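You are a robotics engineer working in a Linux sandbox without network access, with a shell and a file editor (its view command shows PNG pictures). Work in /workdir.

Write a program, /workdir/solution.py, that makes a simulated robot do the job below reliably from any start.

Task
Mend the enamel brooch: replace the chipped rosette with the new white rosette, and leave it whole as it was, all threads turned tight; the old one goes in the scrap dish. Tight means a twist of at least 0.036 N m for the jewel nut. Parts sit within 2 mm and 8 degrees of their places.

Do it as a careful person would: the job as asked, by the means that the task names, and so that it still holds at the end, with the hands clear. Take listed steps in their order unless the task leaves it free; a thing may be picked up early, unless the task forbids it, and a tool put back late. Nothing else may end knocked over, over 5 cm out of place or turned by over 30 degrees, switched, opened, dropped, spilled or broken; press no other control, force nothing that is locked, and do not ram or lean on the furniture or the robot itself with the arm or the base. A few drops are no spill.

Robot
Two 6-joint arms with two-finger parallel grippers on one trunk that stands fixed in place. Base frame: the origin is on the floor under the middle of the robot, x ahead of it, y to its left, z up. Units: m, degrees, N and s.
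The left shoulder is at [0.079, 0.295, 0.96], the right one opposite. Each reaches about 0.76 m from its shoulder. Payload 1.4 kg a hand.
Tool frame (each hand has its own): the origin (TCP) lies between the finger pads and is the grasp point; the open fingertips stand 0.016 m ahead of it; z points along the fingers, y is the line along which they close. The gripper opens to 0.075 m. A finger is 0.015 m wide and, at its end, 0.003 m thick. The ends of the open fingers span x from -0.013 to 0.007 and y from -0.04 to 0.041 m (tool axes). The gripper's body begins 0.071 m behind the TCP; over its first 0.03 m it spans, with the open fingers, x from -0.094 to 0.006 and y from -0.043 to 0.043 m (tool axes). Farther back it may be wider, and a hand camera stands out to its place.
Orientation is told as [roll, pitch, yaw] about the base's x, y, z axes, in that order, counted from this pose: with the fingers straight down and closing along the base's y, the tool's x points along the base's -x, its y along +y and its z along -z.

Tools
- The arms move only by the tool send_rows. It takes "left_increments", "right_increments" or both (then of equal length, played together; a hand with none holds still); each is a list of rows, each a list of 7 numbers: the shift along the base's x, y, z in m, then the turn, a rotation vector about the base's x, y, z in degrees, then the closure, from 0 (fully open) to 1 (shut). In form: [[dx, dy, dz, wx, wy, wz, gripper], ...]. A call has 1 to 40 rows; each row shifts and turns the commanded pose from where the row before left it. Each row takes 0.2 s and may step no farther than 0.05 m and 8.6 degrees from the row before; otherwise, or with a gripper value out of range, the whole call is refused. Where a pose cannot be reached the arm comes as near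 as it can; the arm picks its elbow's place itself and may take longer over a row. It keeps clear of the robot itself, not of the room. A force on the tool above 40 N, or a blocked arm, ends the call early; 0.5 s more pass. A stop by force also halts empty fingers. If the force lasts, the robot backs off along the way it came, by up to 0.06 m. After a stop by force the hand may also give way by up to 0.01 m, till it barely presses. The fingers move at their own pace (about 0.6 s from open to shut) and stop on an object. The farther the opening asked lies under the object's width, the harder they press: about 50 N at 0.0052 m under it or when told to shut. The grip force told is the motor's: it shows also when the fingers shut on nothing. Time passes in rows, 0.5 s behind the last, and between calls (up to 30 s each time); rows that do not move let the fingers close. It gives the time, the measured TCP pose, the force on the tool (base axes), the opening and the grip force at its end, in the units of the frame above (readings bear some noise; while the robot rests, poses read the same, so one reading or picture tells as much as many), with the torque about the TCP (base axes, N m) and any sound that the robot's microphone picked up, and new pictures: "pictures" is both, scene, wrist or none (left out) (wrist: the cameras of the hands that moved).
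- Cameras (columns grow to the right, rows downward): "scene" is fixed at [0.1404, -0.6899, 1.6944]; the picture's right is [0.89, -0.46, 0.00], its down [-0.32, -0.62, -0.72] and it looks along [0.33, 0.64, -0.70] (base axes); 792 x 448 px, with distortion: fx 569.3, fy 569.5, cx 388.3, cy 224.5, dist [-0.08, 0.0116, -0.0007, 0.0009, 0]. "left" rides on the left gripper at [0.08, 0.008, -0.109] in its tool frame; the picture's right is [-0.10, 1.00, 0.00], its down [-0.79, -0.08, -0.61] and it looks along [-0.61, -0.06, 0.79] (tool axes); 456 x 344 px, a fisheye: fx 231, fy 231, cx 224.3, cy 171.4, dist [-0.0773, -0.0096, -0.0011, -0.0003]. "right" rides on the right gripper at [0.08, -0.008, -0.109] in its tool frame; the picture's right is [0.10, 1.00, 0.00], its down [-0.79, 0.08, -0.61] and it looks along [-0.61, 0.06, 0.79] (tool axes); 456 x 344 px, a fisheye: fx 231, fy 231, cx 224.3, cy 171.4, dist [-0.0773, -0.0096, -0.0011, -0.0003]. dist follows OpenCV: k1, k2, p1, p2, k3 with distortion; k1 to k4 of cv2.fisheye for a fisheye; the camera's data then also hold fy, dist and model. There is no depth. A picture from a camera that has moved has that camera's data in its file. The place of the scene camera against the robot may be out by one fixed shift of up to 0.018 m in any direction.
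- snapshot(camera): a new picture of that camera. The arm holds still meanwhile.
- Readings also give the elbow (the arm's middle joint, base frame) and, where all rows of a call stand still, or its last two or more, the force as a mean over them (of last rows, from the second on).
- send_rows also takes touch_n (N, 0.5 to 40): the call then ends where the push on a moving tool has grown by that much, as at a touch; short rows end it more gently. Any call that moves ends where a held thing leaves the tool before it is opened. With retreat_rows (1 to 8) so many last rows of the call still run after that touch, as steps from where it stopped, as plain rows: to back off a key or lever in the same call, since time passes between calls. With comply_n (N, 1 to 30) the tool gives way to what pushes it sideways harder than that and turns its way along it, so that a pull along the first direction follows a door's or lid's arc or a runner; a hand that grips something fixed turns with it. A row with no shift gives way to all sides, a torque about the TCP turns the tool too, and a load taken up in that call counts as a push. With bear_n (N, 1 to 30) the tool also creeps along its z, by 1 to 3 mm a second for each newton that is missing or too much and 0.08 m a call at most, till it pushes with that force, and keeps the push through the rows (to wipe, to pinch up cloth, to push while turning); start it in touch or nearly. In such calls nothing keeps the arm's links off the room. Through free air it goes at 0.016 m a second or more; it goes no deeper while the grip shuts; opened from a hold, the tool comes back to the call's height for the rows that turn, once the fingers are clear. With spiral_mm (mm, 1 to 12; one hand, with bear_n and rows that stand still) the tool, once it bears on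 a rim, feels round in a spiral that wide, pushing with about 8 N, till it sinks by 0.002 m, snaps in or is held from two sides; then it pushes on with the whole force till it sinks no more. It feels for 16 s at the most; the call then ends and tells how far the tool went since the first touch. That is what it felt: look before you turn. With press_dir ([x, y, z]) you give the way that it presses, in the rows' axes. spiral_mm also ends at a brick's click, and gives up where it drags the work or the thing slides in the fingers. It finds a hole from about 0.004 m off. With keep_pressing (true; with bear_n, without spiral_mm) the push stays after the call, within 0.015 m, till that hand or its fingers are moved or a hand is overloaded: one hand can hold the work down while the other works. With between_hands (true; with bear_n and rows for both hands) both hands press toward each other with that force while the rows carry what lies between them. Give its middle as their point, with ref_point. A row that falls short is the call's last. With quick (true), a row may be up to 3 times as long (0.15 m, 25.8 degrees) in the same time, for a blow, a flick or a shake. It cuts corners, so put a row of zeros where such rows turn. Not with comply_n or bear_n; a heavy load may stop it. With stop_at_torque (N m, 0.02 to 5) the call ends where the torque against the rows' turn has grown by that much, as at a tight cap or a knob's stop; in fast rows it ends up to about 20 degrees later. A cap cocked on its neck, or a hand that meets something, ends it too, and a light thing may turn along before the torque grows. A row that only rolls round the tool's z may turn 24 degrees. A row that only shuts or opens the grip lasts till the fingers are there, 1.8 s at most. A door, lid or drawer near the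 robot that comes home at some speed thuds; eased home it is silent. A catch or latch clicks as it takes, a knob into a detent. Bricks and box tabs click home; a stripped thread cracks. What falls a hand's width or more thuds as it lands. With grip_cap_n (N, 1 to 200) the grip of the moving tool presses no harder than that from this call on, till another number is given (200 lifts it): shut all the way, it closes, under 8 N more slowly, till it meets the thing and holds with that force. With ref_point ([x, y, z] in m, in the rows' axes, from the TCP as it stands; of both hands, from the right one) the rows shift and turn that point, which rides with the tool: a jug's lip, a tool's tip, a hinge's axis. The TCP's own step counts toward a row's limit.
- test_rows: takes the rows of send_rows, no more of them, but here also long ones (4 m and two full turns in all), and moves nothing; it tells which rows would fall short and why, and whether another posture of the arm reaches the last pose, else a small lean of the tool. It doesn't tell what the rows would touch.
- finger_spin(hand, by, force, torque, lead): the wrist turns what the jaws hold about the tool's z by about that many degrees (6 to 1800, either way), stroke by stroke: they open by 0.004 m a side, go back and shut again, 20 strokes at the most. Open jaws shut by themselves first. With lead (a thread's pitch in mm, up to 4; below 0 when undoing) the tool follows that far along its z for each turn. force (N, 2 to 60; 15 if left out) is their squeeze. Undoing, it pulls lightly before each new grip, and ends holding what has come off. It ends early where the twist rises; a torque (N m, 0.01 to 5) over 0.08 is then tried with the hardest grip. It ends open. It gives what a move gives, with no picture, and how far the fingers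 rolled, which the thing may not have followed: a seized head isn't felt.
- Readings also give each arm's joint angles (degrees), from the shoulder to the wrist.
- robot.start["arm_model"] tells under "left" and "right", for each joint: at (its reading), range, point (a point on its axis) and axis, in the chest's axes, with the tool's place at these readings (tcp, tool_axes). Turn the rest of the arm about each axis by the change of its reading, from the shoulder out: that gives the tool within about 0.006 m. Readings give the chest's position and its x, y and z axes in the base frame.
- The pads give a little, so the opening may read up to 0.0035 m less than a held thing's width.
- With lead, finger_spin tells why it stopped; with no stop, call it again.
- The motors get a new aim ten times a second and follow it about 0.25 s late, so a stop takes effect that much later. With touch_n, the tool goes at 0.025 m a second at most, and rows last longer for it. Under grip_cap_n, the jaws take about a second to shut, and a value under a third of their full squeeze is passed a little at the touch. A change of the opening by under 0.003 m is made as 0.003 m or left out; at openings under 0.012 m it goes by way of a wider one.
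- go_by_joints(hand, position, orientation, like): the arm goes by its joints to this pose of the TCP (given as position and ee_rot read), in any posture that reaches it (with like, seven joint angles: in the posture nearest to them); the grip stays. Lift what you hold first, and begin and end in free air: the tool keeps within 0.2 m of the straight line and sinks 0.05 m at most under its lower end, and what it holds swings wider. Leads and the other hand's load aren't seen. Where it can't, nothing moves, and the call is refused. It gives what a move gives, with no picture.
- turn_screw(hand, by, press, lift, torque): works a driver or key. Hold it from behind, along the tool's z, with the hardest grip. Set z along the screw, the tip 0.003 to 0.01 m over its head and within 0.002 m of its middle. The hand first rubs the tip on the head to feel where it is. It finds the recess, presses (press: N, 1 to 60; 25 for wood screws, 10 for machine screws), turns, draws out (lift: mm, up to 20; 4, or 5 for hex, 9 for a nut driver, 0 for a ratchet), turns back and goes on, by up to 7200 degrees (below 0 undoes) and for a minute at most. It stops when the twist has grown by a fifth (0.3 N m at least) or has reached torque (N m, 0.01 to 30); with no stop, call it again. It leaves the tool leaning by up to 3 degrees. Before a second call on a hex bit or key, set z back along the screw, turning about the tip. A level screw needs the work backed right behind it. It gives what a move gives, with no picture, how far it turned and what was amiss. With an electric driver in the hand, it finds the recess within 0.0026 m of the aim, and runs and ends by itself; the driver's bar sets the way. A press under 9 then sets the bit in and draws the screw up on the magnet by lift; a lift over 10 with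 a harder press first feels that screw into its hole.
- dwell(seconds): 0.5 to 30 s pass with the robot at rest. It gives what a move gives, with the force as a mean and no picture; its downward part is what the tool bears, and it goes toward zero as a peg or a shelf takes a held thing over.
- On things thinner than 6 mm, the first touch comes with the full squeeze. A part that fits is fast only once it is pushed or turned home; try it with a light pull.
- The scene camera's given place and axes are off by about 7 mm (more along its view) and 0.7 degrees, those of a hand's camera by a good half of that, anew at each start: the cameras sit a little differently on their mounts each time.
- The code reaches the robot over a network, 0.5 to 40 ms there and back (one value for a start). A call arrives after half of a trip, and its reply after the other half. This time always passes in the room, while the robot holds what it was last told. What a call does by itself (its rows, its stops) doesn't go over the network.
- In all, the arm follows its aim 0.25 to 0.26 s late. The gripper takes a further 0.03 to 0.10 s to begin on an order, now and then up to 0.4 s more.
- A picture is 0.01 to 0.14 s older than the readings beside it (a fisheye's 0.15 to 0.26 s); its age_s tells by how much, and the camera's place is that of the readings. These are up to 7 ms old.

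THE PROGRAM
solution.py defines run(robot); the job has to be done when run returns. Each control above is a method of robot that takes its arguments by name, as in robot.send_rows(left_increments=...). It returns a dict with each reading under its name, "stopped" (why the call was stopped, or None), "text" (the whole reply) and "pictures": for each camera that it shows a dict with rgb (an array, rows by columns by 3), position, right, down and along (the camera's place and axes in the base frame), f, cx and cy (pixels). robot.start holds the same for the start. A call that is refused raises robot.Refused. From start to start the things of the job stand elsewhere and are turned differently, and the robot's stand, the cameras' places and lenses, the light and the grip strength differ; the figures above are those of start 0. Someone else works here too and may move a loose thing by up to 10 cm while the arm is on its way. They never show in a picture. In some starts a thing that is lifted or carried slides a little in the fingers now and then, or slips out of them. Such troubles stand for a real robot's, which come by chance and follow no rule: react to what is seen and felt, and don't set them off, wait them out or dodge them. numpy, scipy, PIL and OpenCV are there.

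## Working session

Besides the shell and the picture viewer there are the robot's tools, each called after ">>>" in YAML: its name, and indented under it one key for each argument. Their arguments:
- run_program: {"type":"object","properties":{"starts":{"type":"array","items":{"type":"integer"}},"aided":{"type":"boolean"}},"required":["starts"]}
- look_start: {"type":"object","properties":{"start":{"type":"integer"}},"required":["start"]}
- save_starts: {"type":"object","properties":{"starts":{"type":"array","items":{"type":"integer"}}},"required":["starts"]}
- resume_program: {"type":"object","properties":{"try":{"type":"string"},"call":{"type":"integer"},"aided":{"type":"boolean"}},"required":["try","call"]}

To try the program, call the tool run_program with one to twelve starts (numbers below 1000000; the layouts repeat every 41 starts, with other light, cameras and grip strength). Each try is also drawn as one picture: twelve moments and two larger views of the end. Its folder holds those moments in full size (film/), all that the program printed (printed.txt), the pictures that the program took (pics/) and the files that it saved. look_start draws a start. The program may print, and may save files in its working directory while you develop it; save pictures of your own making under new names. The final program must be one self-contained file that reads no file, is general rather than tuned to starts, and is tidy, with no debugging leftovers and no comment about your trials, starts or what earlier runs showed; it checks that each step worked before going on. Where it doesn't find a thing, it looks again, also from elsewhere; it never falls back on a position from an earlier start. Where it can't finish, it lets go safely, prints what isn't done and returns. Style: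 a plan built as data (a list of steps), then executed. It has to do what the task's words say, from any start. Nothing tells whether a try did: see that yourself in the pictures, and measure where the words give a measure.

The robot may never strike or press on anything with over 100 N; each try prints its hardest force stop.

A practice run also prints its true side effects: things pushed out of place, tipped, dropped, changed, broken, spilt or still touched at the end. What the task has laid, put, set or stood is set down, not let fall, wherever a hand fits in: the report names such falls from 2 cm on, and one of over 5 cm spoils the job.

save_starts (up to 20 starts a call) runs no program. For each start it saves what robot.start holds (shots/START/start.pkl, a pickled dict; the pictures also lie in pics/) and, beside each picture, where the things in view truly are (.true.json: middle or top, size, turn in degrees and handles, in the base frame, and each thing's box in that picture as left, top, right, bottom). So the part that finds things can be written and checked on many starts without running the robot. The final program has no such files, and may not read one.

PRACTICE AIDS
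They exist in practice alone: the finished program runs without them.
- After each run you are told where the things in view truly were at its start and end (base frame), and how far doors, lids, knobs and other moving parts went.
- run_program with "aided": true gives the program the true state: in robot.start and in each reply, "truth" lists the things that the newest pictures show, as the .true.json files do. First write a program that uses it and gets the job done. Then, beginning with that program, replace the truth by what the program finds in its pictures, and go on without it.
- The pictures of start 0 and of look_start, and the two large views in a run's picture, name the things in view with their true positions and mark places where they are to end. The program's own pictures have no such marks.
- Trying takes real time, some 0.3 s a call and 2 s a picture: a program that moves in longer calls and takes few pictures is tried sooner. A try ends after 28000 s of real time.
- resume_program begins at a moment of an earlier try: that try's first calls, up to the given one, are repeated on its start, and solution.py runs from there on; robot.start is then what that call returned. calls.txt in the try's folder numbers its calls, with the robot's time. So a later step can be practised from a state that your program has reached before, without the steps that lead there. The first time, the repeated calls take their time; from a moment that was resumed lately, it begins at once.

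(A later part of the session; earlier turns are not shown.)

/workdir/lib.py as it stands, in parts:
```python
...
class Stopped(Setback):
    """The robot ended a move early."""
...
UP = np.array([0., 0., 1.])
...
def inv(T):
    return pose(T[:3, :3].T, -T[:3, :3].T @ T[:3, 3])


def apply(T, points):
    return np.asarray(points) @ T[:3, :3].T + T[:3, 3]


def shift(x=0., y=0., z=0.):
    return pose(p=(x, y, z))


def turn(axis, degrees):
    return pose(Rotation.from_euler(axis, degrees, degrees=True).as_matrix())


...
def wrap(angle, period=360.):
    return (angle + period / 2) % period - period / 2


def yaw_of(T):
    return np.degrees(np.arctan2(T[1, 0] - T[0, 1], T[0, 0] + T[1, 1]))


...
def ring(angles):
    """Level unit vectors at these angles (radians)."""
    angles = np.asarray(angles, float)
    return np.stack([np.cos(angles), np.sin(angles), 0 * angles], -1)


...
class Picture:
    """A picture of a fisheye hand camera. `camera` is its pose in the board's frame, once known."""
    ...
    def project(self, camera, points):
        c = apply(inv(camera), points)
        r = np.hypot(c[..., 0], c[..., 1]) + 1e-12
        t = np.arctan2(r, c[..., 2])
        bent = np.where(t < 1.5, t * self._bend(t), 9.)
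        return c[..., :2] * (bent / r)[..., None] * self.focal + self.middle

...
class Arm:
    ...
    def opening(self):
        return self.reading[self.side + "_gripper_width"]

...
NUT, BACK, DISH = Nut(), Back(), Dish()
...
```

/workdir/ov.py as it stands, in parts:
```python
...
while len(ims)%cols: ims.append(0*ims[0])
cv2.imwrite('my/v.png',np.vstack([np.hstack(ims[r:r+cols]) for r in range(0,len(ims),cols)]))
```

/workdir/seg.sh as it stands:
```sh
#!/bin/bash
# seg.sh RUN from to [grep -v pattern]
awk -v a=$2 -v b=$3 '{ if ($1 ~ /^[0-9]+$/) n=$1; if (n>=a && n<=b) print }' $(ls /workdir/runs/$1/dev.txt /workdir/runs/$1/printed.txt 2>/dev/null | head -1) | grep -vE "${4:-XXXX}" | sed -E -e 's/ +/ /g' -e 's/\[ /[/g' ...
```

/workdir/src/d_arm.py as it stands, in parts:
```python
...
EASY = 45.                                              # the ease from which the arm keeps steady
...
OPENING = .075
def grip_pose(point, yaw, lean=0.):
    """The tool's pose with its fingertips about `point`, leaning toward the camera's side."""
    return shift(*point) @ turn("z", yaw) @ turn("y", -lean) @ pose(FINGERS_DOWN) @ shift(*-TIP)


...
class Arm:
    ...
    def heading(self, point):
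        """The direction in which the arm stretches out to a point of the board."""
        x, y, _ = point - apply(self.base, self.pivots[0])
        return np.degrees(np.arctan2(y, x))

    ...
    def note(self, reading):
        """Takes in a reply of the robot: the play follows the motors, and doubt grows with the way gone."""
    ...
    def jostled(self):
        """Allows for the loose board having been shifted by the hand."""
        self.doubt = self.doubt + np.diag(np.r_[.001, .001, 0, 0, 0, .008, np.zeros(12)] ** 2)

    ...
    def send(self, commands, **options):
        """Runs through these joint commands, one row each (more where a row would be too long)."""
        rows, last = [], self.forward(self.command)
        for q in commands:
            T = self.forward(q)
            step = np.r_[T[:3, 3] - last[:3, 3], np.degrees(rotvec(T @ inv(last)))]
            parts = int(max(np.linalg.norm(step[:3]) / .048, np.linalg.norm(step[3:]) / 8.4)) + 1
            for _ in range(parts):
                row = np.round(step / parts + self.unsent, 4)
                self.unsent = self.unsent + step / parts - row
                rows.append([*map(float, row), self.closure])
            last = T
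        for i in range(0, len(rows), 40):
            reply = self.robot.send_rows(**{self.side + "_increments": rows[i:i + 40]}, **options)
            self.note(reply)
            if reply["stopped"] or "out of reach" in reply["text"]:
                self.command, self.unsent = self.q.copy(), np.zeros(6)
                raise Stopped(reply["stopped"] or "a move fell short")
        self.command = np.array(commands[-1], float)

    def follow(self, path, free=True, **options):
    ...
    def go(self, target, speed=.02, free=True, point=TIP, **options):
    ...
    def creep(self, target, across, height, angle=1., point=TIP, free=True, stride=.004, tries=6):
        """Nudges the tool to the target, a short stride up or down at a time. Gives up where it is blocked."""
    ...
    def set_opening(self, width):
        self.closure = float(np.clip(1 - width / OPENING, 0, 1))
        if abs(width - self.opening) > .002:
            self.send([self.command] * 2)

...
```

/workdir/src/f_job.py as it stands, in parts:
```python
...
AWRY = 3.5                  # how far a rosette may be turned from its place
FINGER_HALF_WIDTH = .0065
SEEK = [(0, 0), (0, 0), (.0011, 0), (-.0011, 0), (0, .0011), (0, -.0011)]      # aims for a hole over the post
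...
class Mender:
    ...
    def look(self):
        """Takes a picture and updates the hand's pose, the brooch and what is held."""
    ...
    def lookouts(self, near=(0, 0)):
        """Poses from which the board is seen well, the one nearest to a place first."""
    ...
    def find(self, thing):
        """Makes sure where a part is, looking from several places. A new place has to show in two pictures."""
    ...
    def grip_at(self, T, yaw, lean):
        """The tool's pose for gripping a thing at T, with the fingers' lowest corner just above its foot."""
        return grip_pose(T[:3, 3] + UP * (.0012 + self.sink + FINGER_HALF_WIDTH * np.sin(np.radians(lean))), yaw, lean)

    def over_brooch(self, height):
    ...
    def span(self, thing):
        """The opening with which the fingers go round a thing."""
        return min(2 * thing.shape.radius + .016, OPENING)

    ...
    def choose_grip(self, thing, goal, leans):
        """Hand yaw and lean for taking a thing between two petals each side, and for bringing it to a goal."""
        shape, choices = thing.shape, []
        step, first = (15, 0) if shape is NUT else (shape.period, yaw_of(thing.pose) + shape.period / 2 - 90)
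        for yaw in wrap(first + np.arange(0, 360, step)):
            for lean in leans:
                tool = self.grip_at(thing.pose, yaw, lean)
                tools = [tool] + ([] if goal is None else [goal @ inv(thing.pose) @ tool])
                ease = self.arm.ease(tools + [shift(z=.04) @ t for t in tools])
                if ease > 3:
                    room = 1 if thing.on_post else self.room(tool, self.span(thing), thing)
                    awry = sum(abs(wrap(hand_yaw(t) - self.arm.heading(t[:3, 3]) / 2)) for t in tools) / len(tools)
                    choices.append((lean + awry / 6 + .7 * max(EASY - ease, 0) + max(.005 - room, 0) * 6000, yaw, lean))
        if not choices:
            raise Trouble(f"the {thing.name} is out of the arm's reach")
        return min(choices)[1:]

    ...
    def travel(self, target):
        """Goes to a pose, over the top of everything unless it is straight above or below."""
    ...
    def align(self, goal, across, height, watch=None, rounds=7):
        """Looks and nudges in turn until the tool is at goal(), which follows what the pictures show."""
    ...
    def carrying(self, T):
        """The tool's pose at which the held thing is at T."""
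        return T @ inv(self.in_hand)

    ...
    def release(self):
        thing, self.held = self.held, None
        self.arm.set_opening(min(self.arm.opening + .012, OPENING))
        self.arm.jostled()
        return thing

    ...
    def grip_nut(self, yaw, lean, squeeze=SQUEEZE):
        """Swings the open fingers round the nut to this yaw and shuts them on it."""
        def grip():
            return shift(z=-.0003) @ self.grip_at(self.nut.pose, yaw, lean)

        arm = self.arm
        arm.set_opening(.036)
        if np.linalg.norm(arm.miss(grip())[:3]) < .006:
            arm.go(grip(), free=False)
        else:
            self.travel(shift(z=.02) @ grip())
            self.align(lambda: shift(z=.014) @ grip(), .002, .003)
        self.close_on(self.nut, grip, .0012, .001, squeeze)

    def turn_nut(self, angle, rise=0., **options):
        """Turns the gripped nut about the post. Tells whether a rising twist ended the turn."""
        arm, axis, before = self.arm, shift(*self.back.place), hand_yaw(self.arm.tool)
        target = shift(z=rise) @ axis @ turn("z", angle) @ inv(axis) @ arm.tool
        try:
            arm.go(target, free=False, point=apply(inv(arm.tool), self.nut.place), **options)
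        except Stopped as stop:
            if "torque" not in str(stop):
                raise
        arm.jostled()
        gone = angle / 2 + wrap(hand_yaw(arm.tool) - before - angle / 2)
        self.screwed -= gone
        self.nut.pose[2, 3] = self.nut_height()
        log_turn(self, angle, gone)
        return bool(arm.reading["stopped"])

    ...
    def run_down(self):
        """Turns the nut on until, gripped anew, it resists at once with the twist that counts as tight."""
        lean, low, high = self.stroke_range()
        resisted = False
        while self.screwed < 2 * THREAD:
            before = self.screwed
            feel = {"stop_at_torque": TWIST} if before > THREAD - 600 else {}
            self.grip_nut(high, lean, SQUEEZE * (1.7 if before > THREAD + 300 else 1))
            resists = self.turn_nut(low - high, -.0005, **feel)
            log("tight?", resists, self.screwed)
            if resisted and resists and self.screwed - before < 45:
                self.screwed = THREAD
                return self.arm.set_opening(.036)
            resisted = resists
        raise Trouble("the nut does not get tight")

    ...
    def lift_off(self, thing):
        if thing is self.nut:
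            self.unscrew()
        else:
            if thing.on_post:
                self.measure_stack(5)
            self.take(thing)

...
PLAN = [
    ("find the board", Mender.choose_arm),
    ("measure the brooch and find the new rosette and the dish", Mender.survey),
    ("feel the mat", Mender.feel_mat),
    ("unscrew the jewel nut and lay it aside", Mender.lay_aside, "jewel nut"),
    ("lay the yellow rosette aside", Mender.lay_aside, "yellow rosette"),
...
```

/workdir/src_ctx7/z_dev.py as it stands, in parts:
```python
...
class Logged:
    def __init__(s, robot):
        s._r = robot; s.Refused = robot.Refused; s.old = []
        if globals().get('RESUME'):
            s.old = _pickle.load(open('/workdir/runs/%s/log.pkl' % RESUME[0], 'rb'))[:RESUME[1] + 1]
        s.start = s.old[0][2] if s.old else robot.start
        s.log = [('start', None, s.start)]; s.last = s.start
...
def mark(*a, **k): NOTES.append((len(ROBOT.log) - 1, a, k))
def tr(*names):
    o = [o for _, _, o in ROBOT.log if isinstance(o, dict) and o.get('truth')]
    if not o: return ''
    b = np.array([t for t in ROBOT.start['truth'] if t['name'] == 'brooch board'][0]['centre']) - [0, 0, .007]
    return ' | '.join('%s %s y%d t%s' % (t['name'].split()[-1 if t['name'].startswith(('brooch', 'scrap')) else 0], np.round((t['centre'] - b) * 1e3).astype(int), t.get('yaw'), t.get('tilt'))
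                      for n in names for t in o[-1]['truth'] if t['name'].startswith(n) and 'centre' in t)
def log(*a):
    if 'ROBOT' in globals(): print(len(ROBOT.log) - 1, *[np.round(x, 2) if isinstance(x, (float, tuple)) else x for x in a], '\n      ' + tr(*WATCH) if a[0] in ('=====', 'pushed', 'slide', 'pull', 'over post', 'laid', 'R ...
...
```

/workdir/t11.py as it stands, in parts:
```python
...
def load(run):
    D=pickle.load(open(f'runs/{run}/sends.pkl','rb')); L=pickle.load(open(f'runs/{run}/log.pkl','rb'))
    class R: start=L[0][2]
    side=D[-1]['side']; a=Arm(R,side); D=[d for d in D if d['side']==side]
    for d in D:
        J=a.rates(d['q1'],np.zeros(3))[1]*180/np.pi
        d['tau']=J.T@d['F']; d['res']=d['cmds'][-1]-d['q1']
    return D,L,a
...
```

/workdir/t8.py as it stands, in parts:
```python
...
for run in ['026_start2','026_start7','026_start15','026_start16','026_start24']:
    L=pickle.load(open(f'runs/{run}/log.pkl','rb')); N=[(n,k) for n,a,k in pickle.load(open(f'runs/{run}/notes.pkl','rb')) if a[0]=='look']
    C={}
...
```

```bash
cd /workdir && python3 - <<'E'
def sub(f,a,b,n=1):
    s=open(f).read(); assert s.count(a)==n,(f,a,s.count(a)); open(f,'w').write(s.replace(a,b))
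D,F='src/d_arm.py','src/f_job.py'
sub(D,'''                self.command, self.unsent = self.q.copy(), np.zeros(6)
                raise Stopped(reply["stopped"] or "a move fell short")
        self.command = np.array(commands[-1], float)
''','''                self.rest()
                raise Stopped(reply["stopped"] or "a move fell short")
        self.command = np.array(commands[-1], float)

    def rest(self):
        """Makes the present pose the commanded one, which is not known exactly after a stop."""
        self.command, self.unsent = self.q.copy(), np.zeros(6)
        now = [list(self.reading[f"{self.side}_{name}"]) for name in ("position", "ee_rot", "joint angles")]
        with suppress(self.robot.Refused):
            self.note(self.robot.go_by_joints(hand=self.side, position=now[0], orientation=now[1], like=now[2]))
''')
sub(F,'''        try:
            arm.go(target, free=False, point=apply(inv(arm.tool), self.nut.place), **options)
        except Stopped as stop:
            if "torque" not in str(stop):
                raise
''','''        try:
            arm.go(target, free=False, point=apply(inv(arm.tool), self.nut.place), **options)
            resists = False
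        except Stopped as stop:
            resists = "torque" in str(stop)
            if not resists:
                raise
''')
sub(F,'''        return bool(arm.reading["stopped"])''','''        return resists''')
sub(F,"FINGER_HALF_WIDTH = .0065","FINGER_HALF_WIDTH = .0055")
sub(F,'''        """The tool's pose for gripping a thing at T, with the fingers' lowest corner just above its foot."""
        return grip_pose(T[:3, 3] + UP * (.0012 + self.sink + FINGER_HALF_WIDTH * np.sin(np.radians(lean))), yaw, lean)
''','''        """The tool's pose for gripping a thing at T, with the fingers' lowest corner level with its foot."""
        corner = .0002 if T[2, 3] < DISH.floor + .001 else -.0003
        return grip_pose(T[:3, 3] + UP * (corner + self.sink + FINGER_HALF_WIDTH * np.sin(np.radians(lean))), yaw, lean)
''')
sub(F,"return shift(z=-.0003) @ self.grip_at(self.nut.pose, yaw, lean)","return shift(z=.0012) @ self.grip_at(self.nut.pose, yaw, lean)")
sub(F,"return min(2 * thing.shape.radius + .016, OPENING)","return np.clip(2 * thing.shape.radius + .016, .036, OPENING)")
sub(F,"self.arm.set_opening(min(self.arm.opening + .012, OPENING))","self.arm.set_opening(np.clip(self.arm.opening + .012, .036, OPENING))")
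sub(F,"        arm.set_opening(.036)\n","        arm.set_opening(self.span(self.nut))\n")
sub(F,"self.arm.set_opening(.036)","self.arm.set_opening(self.span(self.nut))",2)
sub(F,'''                    choices.append((lean + awry / 6 + .7 * max(EASY - ease, 0) + max(.005 - room, 0) * 6000, yaw, lean))''',
'''                    cost = lean + lean ** 2 / 30 + awry / 6 + max(EASY - ease, 0) ** 2 / 25
                    choices.append((cost + max(.005 - room, 0) * 6000, yaw, lean))''')
E
cat > ex/e4.py <<'E'

def drop_all(m):
    a = m.arm
    rng = np.random.default_rng(int(a.robot.start['pictures']['left']['rgb'].sum()))
    new = m.things['new rosette']
    if rng.random() < .3:
        for opening in (.036, .046, .051):
            target = grip_pose(new.place, yaw_of(new.pose) + wrap(a.heading(new.place) / 2 - yaw_of(new.pose) - 90, 45) + 90 - 90 * 0 - 90 + 90, 0)
            target = grip_pose(new.place, yaw_of(new.pose) - 90 + 45 * np.round((a.heading(new.place) / 2 - yaw_of(new.pose) + 90) / 45), 0)
            a.set_opening(opening)
            m.travel(shift(z=.02) @ target)
            m.align(lambda: shift(z=.01) @ target, .0006, .002)
            a.creep(shift(z=.001) @ target, .001, .001, free=False, stride=.002, tries=1)
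            a.jostled(); m.look()
            log('EXP rim', opening * 1e3, a.opening * 1e3, 'height', (a.tip - new.place - m.sink * UP) * 1e3)
            a.creep(shift(z=.015) @ target, .002, .002)
    for name in ('jewel nut', 'yellow rosette', 'pink rosette', 'chipped rosette', 'new rosette'):
        t = m.things[name]
        try:
            if name == 'new rosette': m.find(t)
            m.lift_off(t)
            kind = rng.integers(4)
            r = (rng.uniform(.0015, .005), rng.uniform(.005, .02), rng.uniform(.02, .045), rng.uniform(.05, .07))[kind if name != 'jewel nut' else max(kind, rng.integers(4))]
            xy = r * ring(rng.uniform(0, 6.28))[:2]
            m.travel(m.carrying(shift(*xy, .068) @ turn('z', yaw_of(a.tool @ m.in_hand))))
            m.release(); t.pose = None
            m.robot.dwell(seconds=1.5)
            for k, target in enumerate(list(m.lookouts(xy))[:4]):
                m.travel(target)
                with suppress(Setback): m.look()
                mark('drop', name=name, k=k)
            log('EXP drop', name, xy * 1e3, tr(name.split()[0]))
            if name != 'new rosette' and np.abs(np.array([x for x in ROBOT.last['truth'] if x['name'].startswith(name.split()[0])][0]['centre'])[:2] - [x for x in ROBOT.start['truth'] if x['name'] == 'brooch board'][0]['centre'][:2]).max() < .016: break
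        except (Trouble, IndexError) as e:
            log('EXP fail', name, repr(e)); break
PLAN[3:] = [('x', drop_all)]
E
./build.sh ex/e4.py
```

```text
(no output)
```

>>> run_program:
  starts: [125,127,128,130,131,132,134,137]
  aided: true

```text
start 125: the program ran to its end; ended at 570 s after 374 calls; force stops 0; side effects: none; picture: runs/035_start125/film.png
truly, at the start (base frame, m): new white rosette middle [0.368, 0.125, 0.77], turned -80.0 degrees; pink rosette middle [0.408, 0.03, 0.794], turned -90.0 degrees; yellow rosette middle [0.408, 0.03, 0.8], turned -90.0 degrees; jewel nut middle [0.408, 0.03, 0.809], turned -90.0 degrees; chipped rosette middle [0.408, 0.03, 0.789], turned -90.0 degrees; scrap dish top [0.428, -0.13, 0.763], turned 180.0 degrees; scrap dish middle [0.428, -0.13, 0.768], turned -90.0 degrees; brooch back middle [0.397, 0.03, 0.791], turned -90.0 degrees; brooch board middle [0.408, 0.03, 0.766], turned -90.0 degrees; orange earring card middle [0.58, 0.25, 0.753], turned -85.0 degrees; brooch leaflet middle [0.652, -0.02, 0.883], turned -90.0 degrees; padded mailer middle [0.63, -0.32, 0.757], turned -88.0 degrees
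truly, at the end (base frame, m): new white rosette middle [0.392, -0.037, 0.762], turned -81.0 degrees; pink rosette middle [0.441, 0.009, 0.777], turned -81.0 degrees; yellow rosette middle [0.433, 0.081, 0.762], turned 39.0 degrees; jewel nut middle [0.434, -0.017, 0.765], turned 31.0 degrees; chipped rosette middle [0.342, 0.057, 0.762], turned -88.0 degrees; scrap dish top [0.428, -0.13, 0.763], turned 180.0 degrees; brooch back middle [0.397, 0.03, 0.791], turned -90.0 degrees; brooch board middle [0.408, 0.03, 0.766], turned -90.0 degrees; orange earring card middle [0.58, 0.25, 0.753], turned -85.0 degrees; scrap dish middle [0.428, -0.13, 0.768], turned -90.0 degrees; brooch leaflet middle [0.652, -0.02, 0.883], turned -90.0 degrees; purple earring card middle [0.665, 0.245, 0.753], turned -94.0 degrees; scarf middle [0.464, -0.544, 0.773], its own corners [[0.435, -0.571, 0.755], [0.385, -0.63, 0.797], [0.397, -0.458, 0.75], [0.499, -0.441, 0.75]], 23% lying open; thank you card middle [0.65, 0.375, 0.75], turned -94.0 degrees; padded mailer middle [0.63, -0.32, 0.757], turned -88.0 degrees; green earring card middle [0.75, 0.25, 0.753], turned -88.0 degrees
The brooch is mended.
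real 1093 cpu 15 calls 375

start 127: the program ran to its end; ended at 563 s after 368 calls; force stops 0; side effects: fl chipped was dropped, not set down; picture: runs/035_start127/film.png
truly, at the start (base frame, m): new white rosette middle [0.318, 0.175, 0.77], turned -80.0 degrees; pink rosette middle [0.358, 0.08, 0.794], turned -90.0 degrees; yellow rosette middle [0.358, 0.08, 0.8], turned -90.0 degrees; jewel nut middle [0.358, 0.08, 0.809], turned -90.0 degrees; chipped rosette middle [0.358, 0.08, 0.789], turned -90.0 degrees; scrap dish top [0.378, -0.08, 0.763], turned 180.0 degrees; scrap dish middle [0.378, -0.08, 0.768], turned -90.0 degrees; brooch back middle [0.347, 0.08, 0.791], turned -90.0 degrees; brooch board middle [0.358, 0.08, 0.766], turned -90.0 degrees; orange earring card middle [0.53, 0.3, 0.753], turned -85.0 degrees; brooch leaflet middle [0.587, 0.036, 0.883], turned -89.0 degrees; purple earring card middle [0.615, 0.295, 0.753], turned -94.0 degrees; thank you card middle [0.6, 0.425, 0.75], turned -94.0 degrees; padded mailer middle [0.58, -0.27, 0.757], turned -88.0 degrees
truly, at the end (base frame, m): new white rosette middle [0.335, 0.015, 0.762], turned -57.0 degrees; pink rosette middle [0.358, 0.145, 0.767], turned 84.0 degrees; yellow rosette middle [0.35, 0.139, 0.762], turned 124.0 degrees; jewel nut middle [0.289, 0.09, 0.765], turned -16.0 degrees; chipped rosette middle [0.414, 0.065, 0.762], turned -89.0 degrees; scrap dish top [0.378, -0.08, 0.763], turned 180.0 degrees; brooch back middle [0.347, 0.08, 0.791], turned -91.0 degrees; brooch board middle [0.358, 0.08, 0.766], turned -90.0 degrees; orange earring card middle [0.53, 0.3, 0.753], turned -85.0 degrees; scrap dish middle [0.378, -0.08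, 0.768], turned -90.0 degrees; brooch leaflet middle [0.587, 0.036, 0.883], turned -89.0 degrees; scarf middle [0.414, -0.494, 0.773], its own corners [[0.385, -0.521, 0.755], [0.335, -0.58, 0.797], [0.347, -0.408, 0.75], [0.449, -0.391, 0.75]], 23% lying open; padded mailer middle [0.58, -0.27, 0.757], turned -88.0 degrees; bracelet sleeve middle [0.596, -0.415, 0.756], turned -90.0 degrees; thank you card middle [0.6, 0.425, 0.75], turned -94.0 degrees; bracelet sleeve middle [0.596, -0.52, 0.756], turned -90.0 degrees
truly, parts that move: label printer print button slides from 0 (shut) to 2 (open) mm: -0 at the start, -0 to -0 on the way, -0 at the end; postal scale tare button slides from 0 (shut) to 2 (open) mm: -0 at the start, -0 to -0 on the way, -0 at the end
The brooch is mended.
real 1064 cpu 17 calls 369

start 128: the program ran to its end; ended at 608 s after 418 calls; force stops 0; side effects: none; picture: runs/035_start128/film.png
truly, at the start (base frame, m): new white rosette middle [0.318, 0.175, 0.77], turned -80.0 degrees; pink rosette middle [0.358, 0.08, 0.794], turned -90.0 degrees; yellow rosette middle [0.358, 0.08, 0.8], turned -90.0 degrees; jewel nut middle [0.358, 0.08, 0.809], turned -90.0 degrees; chipped rosette middle [0.358, 0.08, 0.789], turned -90.0 degrees; scrap dish top [0.378, -0.08, 0.763], turned 180.0 degrees; scrap dish middle [0.378, -0.08, 0.768], turned -90.0 degrees; brooch back middle [0.347, 0.08, 0.791], turned -90.0 degrees; brooch board middle [0.358, 0.08, 0.766], turned -90.0 degrees; orange earring card middle [0.53, 0.3, 0.753], turned -85.0 degrees; brooch leaflet middle [0.602, 0.03, 0.883], turned -90.0 degrees; purple earring card middle [0.615, 0.295, 0.753], turned -94.0 degrees; thank you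 card middle [0.6, 0.425, 0.75], turned -94.0 degrees; padded mailer middle [0.58, -0.27, 0.757], turned -88.0 degrees
truly, at the end (base frame, m): new white rosette middle [0.41, 0.083, 0.77], turned -83.0 degrees; pink rosette middle [0.315, 0.093, 0.776], turned -68.0 degrees; yellow rosette middle [0.419, 0.064, 0.762], turned -127.0 degrees; chipped rosette middle [0.347, 0.049, 0.783], turned -85.0 degrees; scrap dish top [0.378, -0.08, 0.763], turned 180.0 degrees; brooch back middle [0.347, 0.08, 0.791], turned -91.0 degrees; brooch board middle [0.358, 0.08, 0.766], turned -90.0 degrees; orange earring card middle [0.53, 0.3, 0.753], turned -85.0 degrees; scrap dish middle [0.378, -0.08, 0.768], turned -90.0 degrees; scarf middle [0.414, -0.494, 0.773], its own corners [[0.385, -0.521, 0.755], [0.335, -0.58, 0.797], [0.347, -0.408, 0.75], [0.449, -0.391, 0.75]], 23% lying open; brooch leaflet middle [0.602, 0.03, 0.883], turned -90.0 degrees; purple earring card middle [0.615, 0.295, 0.753], turned -94.0 degrees; padded mailer middle [0.58, -0.27, 0.757], turned -88.0 degrees; bracelet sleeve middle [0.596, -0.415, 0.756], turned -90.0 degrees; thank you card middle [0.6, 0.425, 0.75], turned -94.0 degrees; green earring card middle [0.7, 0.3, 0.753], turned -88.0 degrees
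truly, parts that move: label printer print button slides from 0 (shut) to 2 (open) mm: -0 at the start, -0 to -0 on the way, -0 at the end; label printer power button slides from 0 (shut) to 2 (open) mm: -0 at the start, -0 to -0 on the way, -0 at the end
The brooch is mended.
real 1146 cpu 19 calls 419

start 130: the program ran to its end; ended at 591 s after 406 calls; force stops 0; side effects: none; picture: runs/035_start130/film.png
truly, at the start (base frame, m): new white rosette middle [0.368, 0.025, 0.77], turned -80.0 degrees; pink rosette middle [0.408, -0.07, 0.794], turned -90.0 degrees; yellow rosette middle [0.408, -0.07, 0.8], turned -90.0 degrees; jewel nut middle [0.408, -0.07, 0.809], turned -90.0 degrees; chipped rosette middle [0.408, -0.07, 0.789], turned -90.0 degrees; scrap dish top [0.428, -0.23, 0.763], turned 180.0 degrees; scrap dish middle [0.428, -0.23, 0.768], turned -90.0 degrees; brooch back middle [0.397, -0.07, 0.791], turned -90.0 degrees; brooch board middle [0.408, -0.07, 0.766], turned -90.0 degrees; brooch leaflet middle [0.652, -0.12, 0.883], turned -90.0 degrees; orange earring card middle [0.58, 0.15, 0.753], turned -85.0 degrees; padded mailer middle [0.63, -0.42, 0.757], turned -88.0 degrees
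truly, at the end (base frame, m): new white rosette middle [0.397, -0.124, 0.767], turned -63.0 degrees; pink rosette middle [0.406, -0.128, 0.762], turned -87.0 degrees; yellow rosette middle [0.427, -0.019, 0.762], turned 38.0 degrees; jewel nut middle [0.36, -0.176, 0.765], turned -35.0 degrees; chipped rosette middle [0.486, -0.07, 0.762], turned -136.0 degrees; scrap dish top [0.428, -0.23, 0.763], turned 180.0 degrees; brooch back middle [0.397, -0.07, 0.791], turned -91.0 degrees; brooch board middle [0.408, -0.07, 0.766], turned -90.0 degrees; orange earring card middle [0.58, 0.15, 0.753], turned -85.0 degrees; scrap dish middle [0.428, -0.23, 0.768], turned -90.0 degrees; brooch leaflet middle [0.652, -0.12, 0.883], turned -90.0 degrees; purple earring card middle [0.665, 0.145, 0.753], turned -94.0 degrees; thank you card middle [0.65, 0.275, 0.75], turned -94.0 degrees; order slip middle [0.595, 0.42, 0.75], turned -90.0 degrees; green earring card middle [0.75, 0.15, 0.753], turned -88.0 degrees
truly, parts that move: label printer print button slides from 0 (shut) to 2 (open) mm: -0 at the start, -0 to -0 on the way, -0 at the end; label printer power button slides from 0 (shut) to 2 (open) mm: -0 at the start, -0 to -0 on the way, -0 at the end
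The brooch is mended.
real 1096 cpu 14 calls 407

start 131: the program ran to its end; ended at 461 s after 277 calls; force stops 0; side effects: none; picture: runs/035_start131/film.png
truly, at the start (base frame, m): new white rosette middle [0.368, 0.125, 0.77], turned -80.0 degrees; pink rosette middle [0.408, 0.03, 0.794], turned -90.0 degrees; yellow rosette middle [0.408, 0.03, 0.8], turned -90.0 degrees; jewel nut middle [0.408, 0.03, 0.809], turned -90.0 degrees; chipped rosette middle [0.408, 0.03, 0.789], turned -90.0 degrees; scrap dish top [0.428, -0.13, 0.763], turned -180.0 degrees; brooch back middle [0.397, 0.03, 0.791], turned -90.0 degrees; scrap dish middle [0.428, -0.13, 0.768], turned -90.0 degrees; brooch board middle [0.408, 0.03, 0.766], turned -90.0 degrees; orange earring card middle [0.58, 0.25, 0.753], turned -85.0 degrees; brooch leaflet middle [0.645, -0.015, 0.883], turned -90.0 degrees
truly, at the end (base frame, m): new white rosette middle [0.368, 0.125, 0.77], turned -80.0 degrees; pink rosette middle [0.408, 0.029, 0.794], turned -88.0 degrees; yellow rosette middle [0.409, 0.03, 0.8], turned -80.0 degrees; jewel nut middle [0.461, -0.03, 0.765], turned 71.0 degrees; chipped rosette middle [0.408, 0.029, 0.789], turned -88.0 degrees; scrap dish top [0.428, -0.13, 0.763], turned -180.0 degrees; brooch back middle [0.397, 0.03, 0.791], turned -90.0 degrees; brooch board middle [0.408, 0.03, 0.766], turned -90.0 degrees; orange earring card middle [0.58, 0.25, 0.753], turned -85.0 degrees; scrap dish middle [0.428, -0.13, 0.768], turned -90.0 degrees; brooch leaflet middle [0.645, -0.015, 0.883], turned -90.0 degrees; purple earring card middle [0.665, 0.245, 0.753], turned -94.0 degrees; scarf middle [0.465, -0.543, 0.773],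 its own corners [[0.435, -0.57, 0.755], [0.385, -0.63, 0.797], [0.397, -0.458, 0.75], [0.499, -0.44, 0.75]], 23% lying open; thank you card middle [0.65, 0.375, 0.75], turned -94.0 degrees; padded mailer middle [0.63, -0.32, 0.757], turned -88.0 degrees; green earring card middle [0.75, 0.25, 0.753], turned -88.0 degrees
truly, parts that move: postal scale tare button slides from 0 (shut) to 2 (open) mm: -0 at the start, -0 to -0 on the way, -0 at the end
The brooch is mended.
real 906 cpu 13 calls 278

start 132: the program ran to its end; ended at 576 s after 374 calls; force stops 0; side effects: none; picture: runs/035_start132/film.png
truly, at the start (base frame, m): new white rosette middle [0.368, 0.125, 0.77], turned -80.0 degrees; pink rosette middle [0.408, 0.03, 0.794], turned -90.0 degrees; yellow rosette middle [0.408, 0.03, 0.8], turned -90.0 degrees; jewel nut middle [0.408, 0.03, 0.809], turned -90.0 degrees; chipped rosette middle [0.408, 0.03, 0.789], turned -90.0 degrees; scrap dish top [0.428, -0.13, 0.763], turned 180.0 degrees; scrap dish middle [0.428, -0.13, 0.768], turned -90.0 degrees; brooch back middle [0.397, 0.03, 0.791], turned -90.0 degrees; brooch board middle [0.408, 0.03, 0.766], turned -90.0 degrees; orange earring card middle [0.58, 0.25, 0.753], turned -85.0 degrees; brooch leaflet middle [0.652, -0.02, 0.883], turned -90.0 degrees; padded mailer middle [0.63, -0.32, 0.757], turned -88.0 degrees
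truly, at the end (base frame, m): new white rosette middle [0.401, -0.03, 0.765], turned 11.0 degrees; pink rosette middle [0.343, 0.033, 0.762], turned -76.0 degrees; yellow rosette middle [0.385, -0.02, 0.762], turned -88.0 degrees; jewel nut middle [0.533, 0.041, 0.756], turned -16.0 degrees; chipped rosette middle [0.418, 0.076, 0.774], turned -127.0 degrees; scrap dish top [0.428, -0.13, 0.763], turned 180.0 degrees; brooch back middle [0.397, 0.03, 0.791], turned -90.0 degrees; brooch board middle [0.408, 0.03, 0.766], turned -90.0 degrees; orange earring card middle [0.58, 0.25, 0.753], turned -85.0 degrees; scrap dish middle [0.428, -0.13, 0.768], turned -90.0 degrees; brooch leaflet middle [0.652, -0.02, 0.883], turned -90.0 degrees; purple earring card middle [0.665, 0.245, 0.753], turned -94.0 degrees; scarf middle [0.464, -0.544, 0.773], its own corners [[0.435, -0.571, 0.755], [0.385, -0.63, 0.797], [0.397, -0.458, 0.75], [0.499, -0.441, 0.75]], 23% lying open; thank you card middle [0.65, 0.375, 0.75], turned -94.0 degrees; padded mailer middle [0.63, -0.32, 0.757], turned -88.0 degrees; green earring card middle [0.75, 0.25, 0.753], turned -88.0 degrees
truly, parts that move: label printer print button slides from 0 (shut) to 2 (open) mm: -0 at the start, -0 to -0 on the way, -0 at the end
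The brooch is mended.
real 1086 cpu 15 calls 375

start 134: the program ran to its end; ended at 465 s after 286 calls; force stops 0; side effects: none; picture: runs/035_start134/film.png
truly, at the start (base frame, m): new white rosette middle [0.368, 0.125, 0.77], turned -80.0 degrees; pink rosette middle [0.408, 0.03, 0.794], turned -90.0 degrees; yellow rosette middle [0.408, 0.03, 0.8], turned -90.0 degrees; jewel nut middle [0.408, 0.03, 0.809], turned -90.0 degrees; chipped rosette middle [0.408, 0.03, 0.789], turned -90.0 degrees; scrap dish top [0.428, -0.13, 0.763], turned 180.0 degrees; brooch back middle [0.397, 0.03, 0.791], turned -90.0 degrees; scrap dish middle [0.428, -0.13, 0.768], turned -90.0 degrees; brooch board middle [0.408, 0.03, 0.766], turned -90.0 degrees; orange earring card middle [0.58, 0.25, 0.753], turned -85.0 degrees; brooch leaflet middle [0.637, -0.012, 0.883], turned -91.0 degrees
truly, at the end (base frame, m): new white rosette middle [0.368, 0.125, 0.77], turned -80.0 degrees; pink rosette middle [0.408, 0.03, 0.795], turned -89.0 degrees; yellow rosette middle [0.402, 0.011, 0.798], turned -85.0 degrees; jewel nut middle [0.437, -0.016, 0.765], turned -15.0 degrees; chipped rosette middle [0.408, 0.03, 0.789], turned -89.0 degrees; scrap dish top [0.428, -0.13, 0.763], turned 180.0 degrees; brooch back middle [0.397, 0.03, 0.791], turned -90.0 degrees; brooch board middle [0.408, 0.03, 0.766], turned -90.0 degrees; scrap dish middle [0.428, -0.13, 0.768], turned -90.0 degrees; brooch leaflet middle [0.637, -0.012, 0.883], turned -91.0 degrees; orange earring card middle [0.58, 0.25, 0.753], turned -85.0 degrees; purple earring card middle [0.665, 0.245, 0.753], turned -94.0 degrees; scarf middle [0.464, -0.544, 0.773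], its own corners [[0.435, -0.571, 0.755], [0.385, -0.63, 0.797], [0.397, -0.458, 0.75], [0.499, -0.441, 0.75]], 23% lying open; padded mailer middle [0.63, -0.32, 0.757], turned -88.0 degrees; thank you card middle [0.65, 0.375, 0.75], turned -94.0 degrees
truly, parts that move: postal scale tare button slides from 0 (shut) to 2 (open) mm: -0 at the start, -0 to -0 on the way, -0 at the end; label printer print button slides from 0 (shut) to 2 (open) mm: -0 at the start, -0 to -0 on the way, -0 at the end
The brooch is mended.
real 918 cpu 13 calls 287

start 137: the program ran to its end; ended at 543 s after 348 calls; force stops 0; side effects: none; picture: runs/035_start137/film.png
truly, at the start (base frame, m): new white rosette middle [0.368, 0.225, 0.77], turned -80.0 degrees; pink rosette middle [0.408, 0.13, 0.794], turned -90.0 degrees; yellow rosette middle [0.408, 0.13, 0.8], turned -90.0 degrees; jewel nut middle [0.408, 0.13, 0.809], turned -90.0 degrees; chipped rosette middle [0.408, 0.13, 0.789], turned -90.0 degrees; scrap dish top [0.428, -0.03, 0.763], turned 180.0 degrees; scrap dish middle [0.428, -0.03, 0.768], turned -90.0 degrees; brooch back middle [0.397, 0.13, 0.791], turned -90.0 degrees; brooch board middle [0.408, 0.13, 0.766], turned -90.0 degrees; orange earring card middle [0.58, 0.35, 0.753], turned -85.0 degrees; brooch leaflet middle [0.645, 0.085, 0.883], turned -88.0 degrees; purple earring card middle [0.665, 0.345, 0.753], turned -94.0 degrees
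truly, at the end (base frame, m): new white rosette middle [0.371, 0.224, 0.77], turned -80.0 degrees; pink rosette middle [0.333, 0.135, 0.769], turned -56.0 degrees; yellow rosette middle [0.406, 0.189, 0.762], turned 93.0 degrees; jewel nut middle [0.392, 0.084, 0.765], turned -50.0 degrees; chipped rosette middle [0.355, 0.119, 0.776], turned -90.0 degrees; scrap dish top [0.428, -0.03, 0.763], turned 180.0 degrees; brooch back middle [0.397, 0.129, 0.791], turned -89.0 degrees; brooch board middle [0.408, 0.13, 0.766], turned -90.0 degrees; orange earring card middle [0.58, 0.35, 0.753], turned -85.0 degrees; scrap dish middle [0.428, -0.03, 0.768], turned -90.0 degrees; brooch leaflet middle [0.645, 0.085, 0.883], turned -88.0 degrees; scarf middle [0.464, -0.444, 0.773], its own corners [[0.435, -0.471, 0.755], [0.385, -0.53, 0.797], [0.397, -0.358, 0.75], [0.499, -0.341, 0.75]], 23% lying open; purple earring card middle [0.665, 0.345, 0.753], turned -94.0 degrees; thank you card middle [0.65, 0.475, 0.75], turned -94.0 degrees; green earring card middle [0.75, 0.35, 0.753], turned -88.0 degrees; bracelet sleeve middle [0.646, -0.365, 0.756], turned -90.0 degrees
truly, parts that move: label printer power button slides from 0 (shut) to 2 (open) mm: -0 at the start, -0 to -0 on the way, -0 at the end
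The brooch is mended.
real 1049 cpu 17 calls 349
```

```bash
cd /workdir; for d in runs/035*; do echo "# $d"; grep -hE "EXP|Error|Trace|Setback|REFUSED|regrip" $d/dev.txt | sed -E 's/ +/ /g' | cut -c1-130; done
```

```text
# runs/035_start125
180 EXP drop jewel nut [ 26.2 -46.46] jewel [ 26 -47 6] y31 t0 
230 EXP drop yellow rosette [10.76 17.31] yellow [25 51 3] y39 t180 
282 EXP drop pink rosette [ 3.29 -0.62] pink [ 34 -22 19] y-95 t54 
340 EXP drop chipped rosette [-63.38 25.05] chipped [-66 27 3] y-88 t0 
374 EXP drop new rosette [-18.45 -65.98] new [-16 -67 3] y-81 t0 
# runs/035_start127
191 EXP drop jewel nut [-68.69 10.34] jewel [-69 10 6] y-16 t0 
238 EXP drop yellow rosette [-0.09 20.21] yellow [-9 58 3] y124 t180 
286 EXP drop pink rosette [-0.25 6.73] pink [-1 65 8] y83 t172 
341 EXP drop chipped rosette [ 54.49 -13.95] chipped [ 56 -15 3] y-89 t0 
368 EXP drop new rosette [-0.77 -1.83] new [-23 -65 3] y-57 t0 
# runs/035_start128
61 EXP rim 36.0 35.9 height [0. 0.1 4.38] 
78 EXP rim 46.0 45.9 height [-1.06 0.38 4.41] 
93 EXP rim 51.0 50.8 height [ 0.8 -0.55 4.26] 
237 EXP drop jewel nut [ 52.81 -37.6 ] jewel [ 53 -37 6] y-12 t0 
286 EXP drop yellow rosette [14.27 -4.22] yellow [ 61 -16 3] y-127 t180 
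336 EXP drop pink rosette [-23.94 10.19] pink [-43 13 18] y-70 t55 
384 EXP drop chipped rosette [-10.4 -29.11] chipped [-11 -31 24] y-85 t50 
418 EXP drop new rosette [57.35 9.61] new [52 3 11] y-83 t18 
# runs/035_start130
193 EXP drop jewel nut [-20.94 -28.46] jewel [ -48 -106 6] y-35 t90 
257 EXP drop yellow rosette [4.5 9.41] yellow [22 50 3] y41 t180 
308 EXP drop pink rosette [ -1.38 -56.19] pink [ -2 -57 3] y-87 t0 
368 EXP drop chipped rosette [30.18 26.31] chipped [78 0 3] y-136 t180 
406 EXP drop new rosette [ -6.52 -13.32] new [-11 -54 8] y-63 t6 
# runs/035_start131
53 EXP rim 36.0 35.7 height [ 0.31 -0.21 4.3 ] 
69 EXP rim 46.0 45.6 height [ 0.32 -0.17 4.47] 
85 EXP rim 51.0 50.7 height [-0.21 0.07 4.45] 
232 EXP drop jewel nut [ 51.93 -42.05] jewel [ 53 -60 6] y71 t90 
277 EXP drop yellow rosette [ 0.7 -1.89] yellow [ 1 0 41] y-80 t0 
# runs/035_start132
189 EXP drop jewel nut [ 31.73 -21.36] jewel [125 11 -3] y-16 t90 
234 EXP drop yellow rosette [-22.77 -47.81] yellow [-24 -49 3] y-86 t0 
286 EXP drop pink rosette [-30.68 8.33] pink [-65 3 3] y-76 t180 
336 EXP drop chipped rosette [2.6 5.55] chipped [10 46 15] y-127 t27 
374 EXP drop new rosette [ -4.04 -10.57] new [ -7 -60 6] y11 t8 
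# runs/035_start134
54 EXP rim 36.0 35.6 height [-1.34 0.73 2.54] 
69 EXP rim 46.0 45.5 height [-0.85 0.37 2.52] 
85 EXP rim 51.0 50.6 height [ 0.68 -0.33 2.56] 
250 EXP drop jewel nut [ 27.16 -43.33] jewel [ 29 -46 6] y-15 t0 
286 EXP fail yellow rosette Stopped('stopped in row 4 (left hand): the held thing left the tool; the commanded pose is now the mea
# runs/035_start137
177 EXP drop jewel nut [ -1.12 -17.1 ] jewel [-16 -46 6] y-50 t90 
225 EXP drop yellow rosette [-1.23 36.5 ] yellow [-2 59 3] y93 t180 
266 EXP drop pink rosette [ 7.11 -1.74] pink [27 -1 34] y-87 t2 
328 EXP drop chipped rosette [-49.42 -13.95] chipped [-53 -11 17] y-90 t32 
348 EXP fail new rosette Stopped('stopped in row 6 (left hand): the held thing left the tool; the commanded pose is now the measur
```

```bash
cd /workdir && grep -h " touch" runs/035_start*/dev.txt | cut -c1-40 | tr '\n' ';'; echo; ./seg.sh 035_start137 340 350 "fit back" | cut -c1-130; ./seg.sh 035_start134 280 287 "fit back" | cut -c1-130; cat > t23.py <<'E'
import pickle,sys,glob,numpy as np,cv2
from lib import *
D=[]
for d in sorted(glob.glob('runs/035_start*')):
    L=pickle.load(open(d+'/log.pkl','rb')); N=pickle.load(open(d+'/notes.pkl','rb'))
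    looks={n:k for n,a,k in N if a[0]=='look'}
    b=np.array([t for t in L[0][2]['truth'] if t['name']=='brooch board'][0]['centre'])-[0,0,.007]
    cur=None
    for n,a,k in N:
        if a[0]=='drop':
            if k['k']==0: cur=dict(run=d,name=k['name'],views=[],truth=None,all={}); D.append(cur)
            o=L[n][2]; side=[s for s in o['pictures'] if s!='scene'][0]
            cur['views'].append(dict(data=o['pictures'][side],opening=[x[2] for x in L[:n] if side+'_gripper_width' in x[2]][-1][side+'_gripper_width'],**looks[n]))
            for t in o['truth']:
                if 'centre' in t: cur['all'][t['name']]=(np.array(t['centre'])-b,t.get('yaw'),t.get('tilt'))
                if t['name'].startswith(k['name'].split()[0]): cur['truth']=(np.array(t['centre'])-b,t['yaw'],t['tilt'])
    del L
pickle.dump(D,open('my/drops.pkl','wb'))
ims=[]
for c in D:
    if c['truth'] is None or c['truth'][2]<20: continue
    for v in c['views'][:2]:
        P=Picture(v['data'],.05); u=P.project(v['camera'],c['truth'][0]).round().astype(int)
        im=cv2.copyMakeBorder(v['data']['rgb'],50,50,50,50,0)[u[1]+15:u[1]+85,u[0]+15:u[0]+85,::-1]
        im=cv2.resize(im,(175,175),interpolation=cv2.INTER_CUBIC); cv2.putText(im,'%s %s t%d'%(c['run'][-3:],c['name'][:3],c['truth'][2]),(3,14),0,.5,(0,0,255),1); ims.append(im)
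while len(ims)%8: ims.append(0*ims[0])
cv2.imwrite('my/v.png',np.vstack([np.hstack(ims[r:r+8]) for r in range(0,len(ims),8)]))
E
python3 t23.py
```

```text
38 touch 1.84 0.09 [-0.4  0.3  2. ] ;38 touch 1.89 0.17 [0.1 0.  2.1] ;44 touch 2.03 0.23 [1.8 0.1 1.7] ;36 touch 1.55 0.18 [0.3 0.2 0.2] ;36 touch 1.79 0.17 [-0.8 -0.8  1.8] ;32 touch 1.87 0.38 [-1.3  1.   1.4] ;33 touch 6.16 0.14 [-2.5  2.5 -0.3] ;40 touch 1.19 0.15 [ 0.6 -0.3  1.8] ;
344 look True 0.95 tip [-39.24 94.52 8.99] tilt 0.7 yaw -12.7 open 74.0 jump [-0.09 -0.03 -0.17] 
344 fit new rosette [-39.57 94.72 7.97] yaw 9.9 tilt 0.2 share 0.986 
344 miss [-0.34 0.2 -0.1 0.06 -0.69 0.08] 
346 look True 0.97 tip [-39.3 94.54 8.97] tilt 0.7 yaw -12.7 open 54.2 jump [0.29 0.05 0.13] 
346 fit new rosette [-39.92 94.24 7.98] yaw 9.8 tilt 0.0 share 0.964 
347 STOPPED stopped in row 6 (left hand): the held thing left the tool; the commanded pose is now the measured one
 TEXT 347 stopped in row 6 (left hand): the held thing left the tool; the commanded pose is now the measured one
348 EXP fail new rosette Stopped('stopped in row 6 (left hand): the held thing left the tool; the commanded pose is now the measur
The brooch is mended.
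real 1049 cpu 17 calls 349
283 look True 1.00 tip [2.41 -0.37 57.6 ] tilt 1.0 yaw -26.9 open 25.9 jump [-0.44 0.72 0.22] 
283 fit yellow rosette [-0.48 1.17 54.59] yaw -27.1 tilt 0.5 share 0.562 in hand [3.23 0.07 3.07] 
283 slide [-1.14 1.5 54.6 ] 
 jewel [29 -46 6] y-15 t0 | yellow [0 0 54] y-88 t13 | pink [0 0 35] y-89 t0 | chipped [0 0 30] y-89 t0 | new [-40 95 11] y-80 t0 
285 STOPPED stopped in row 4 (left hand): the held thing left the tool; the commanded pose is now the measured one
 TEXT 285 stopped in row 4 (left hand): the held thing left the tool; the commanded pose is now the measured one
286 EXP fail yellow rosette Stopped('stopped in row 4 (left hand): the held thing left the tool; the commanded pose is now the mea
The brooch is mended.
real 918 cpu 13 calls 287
```

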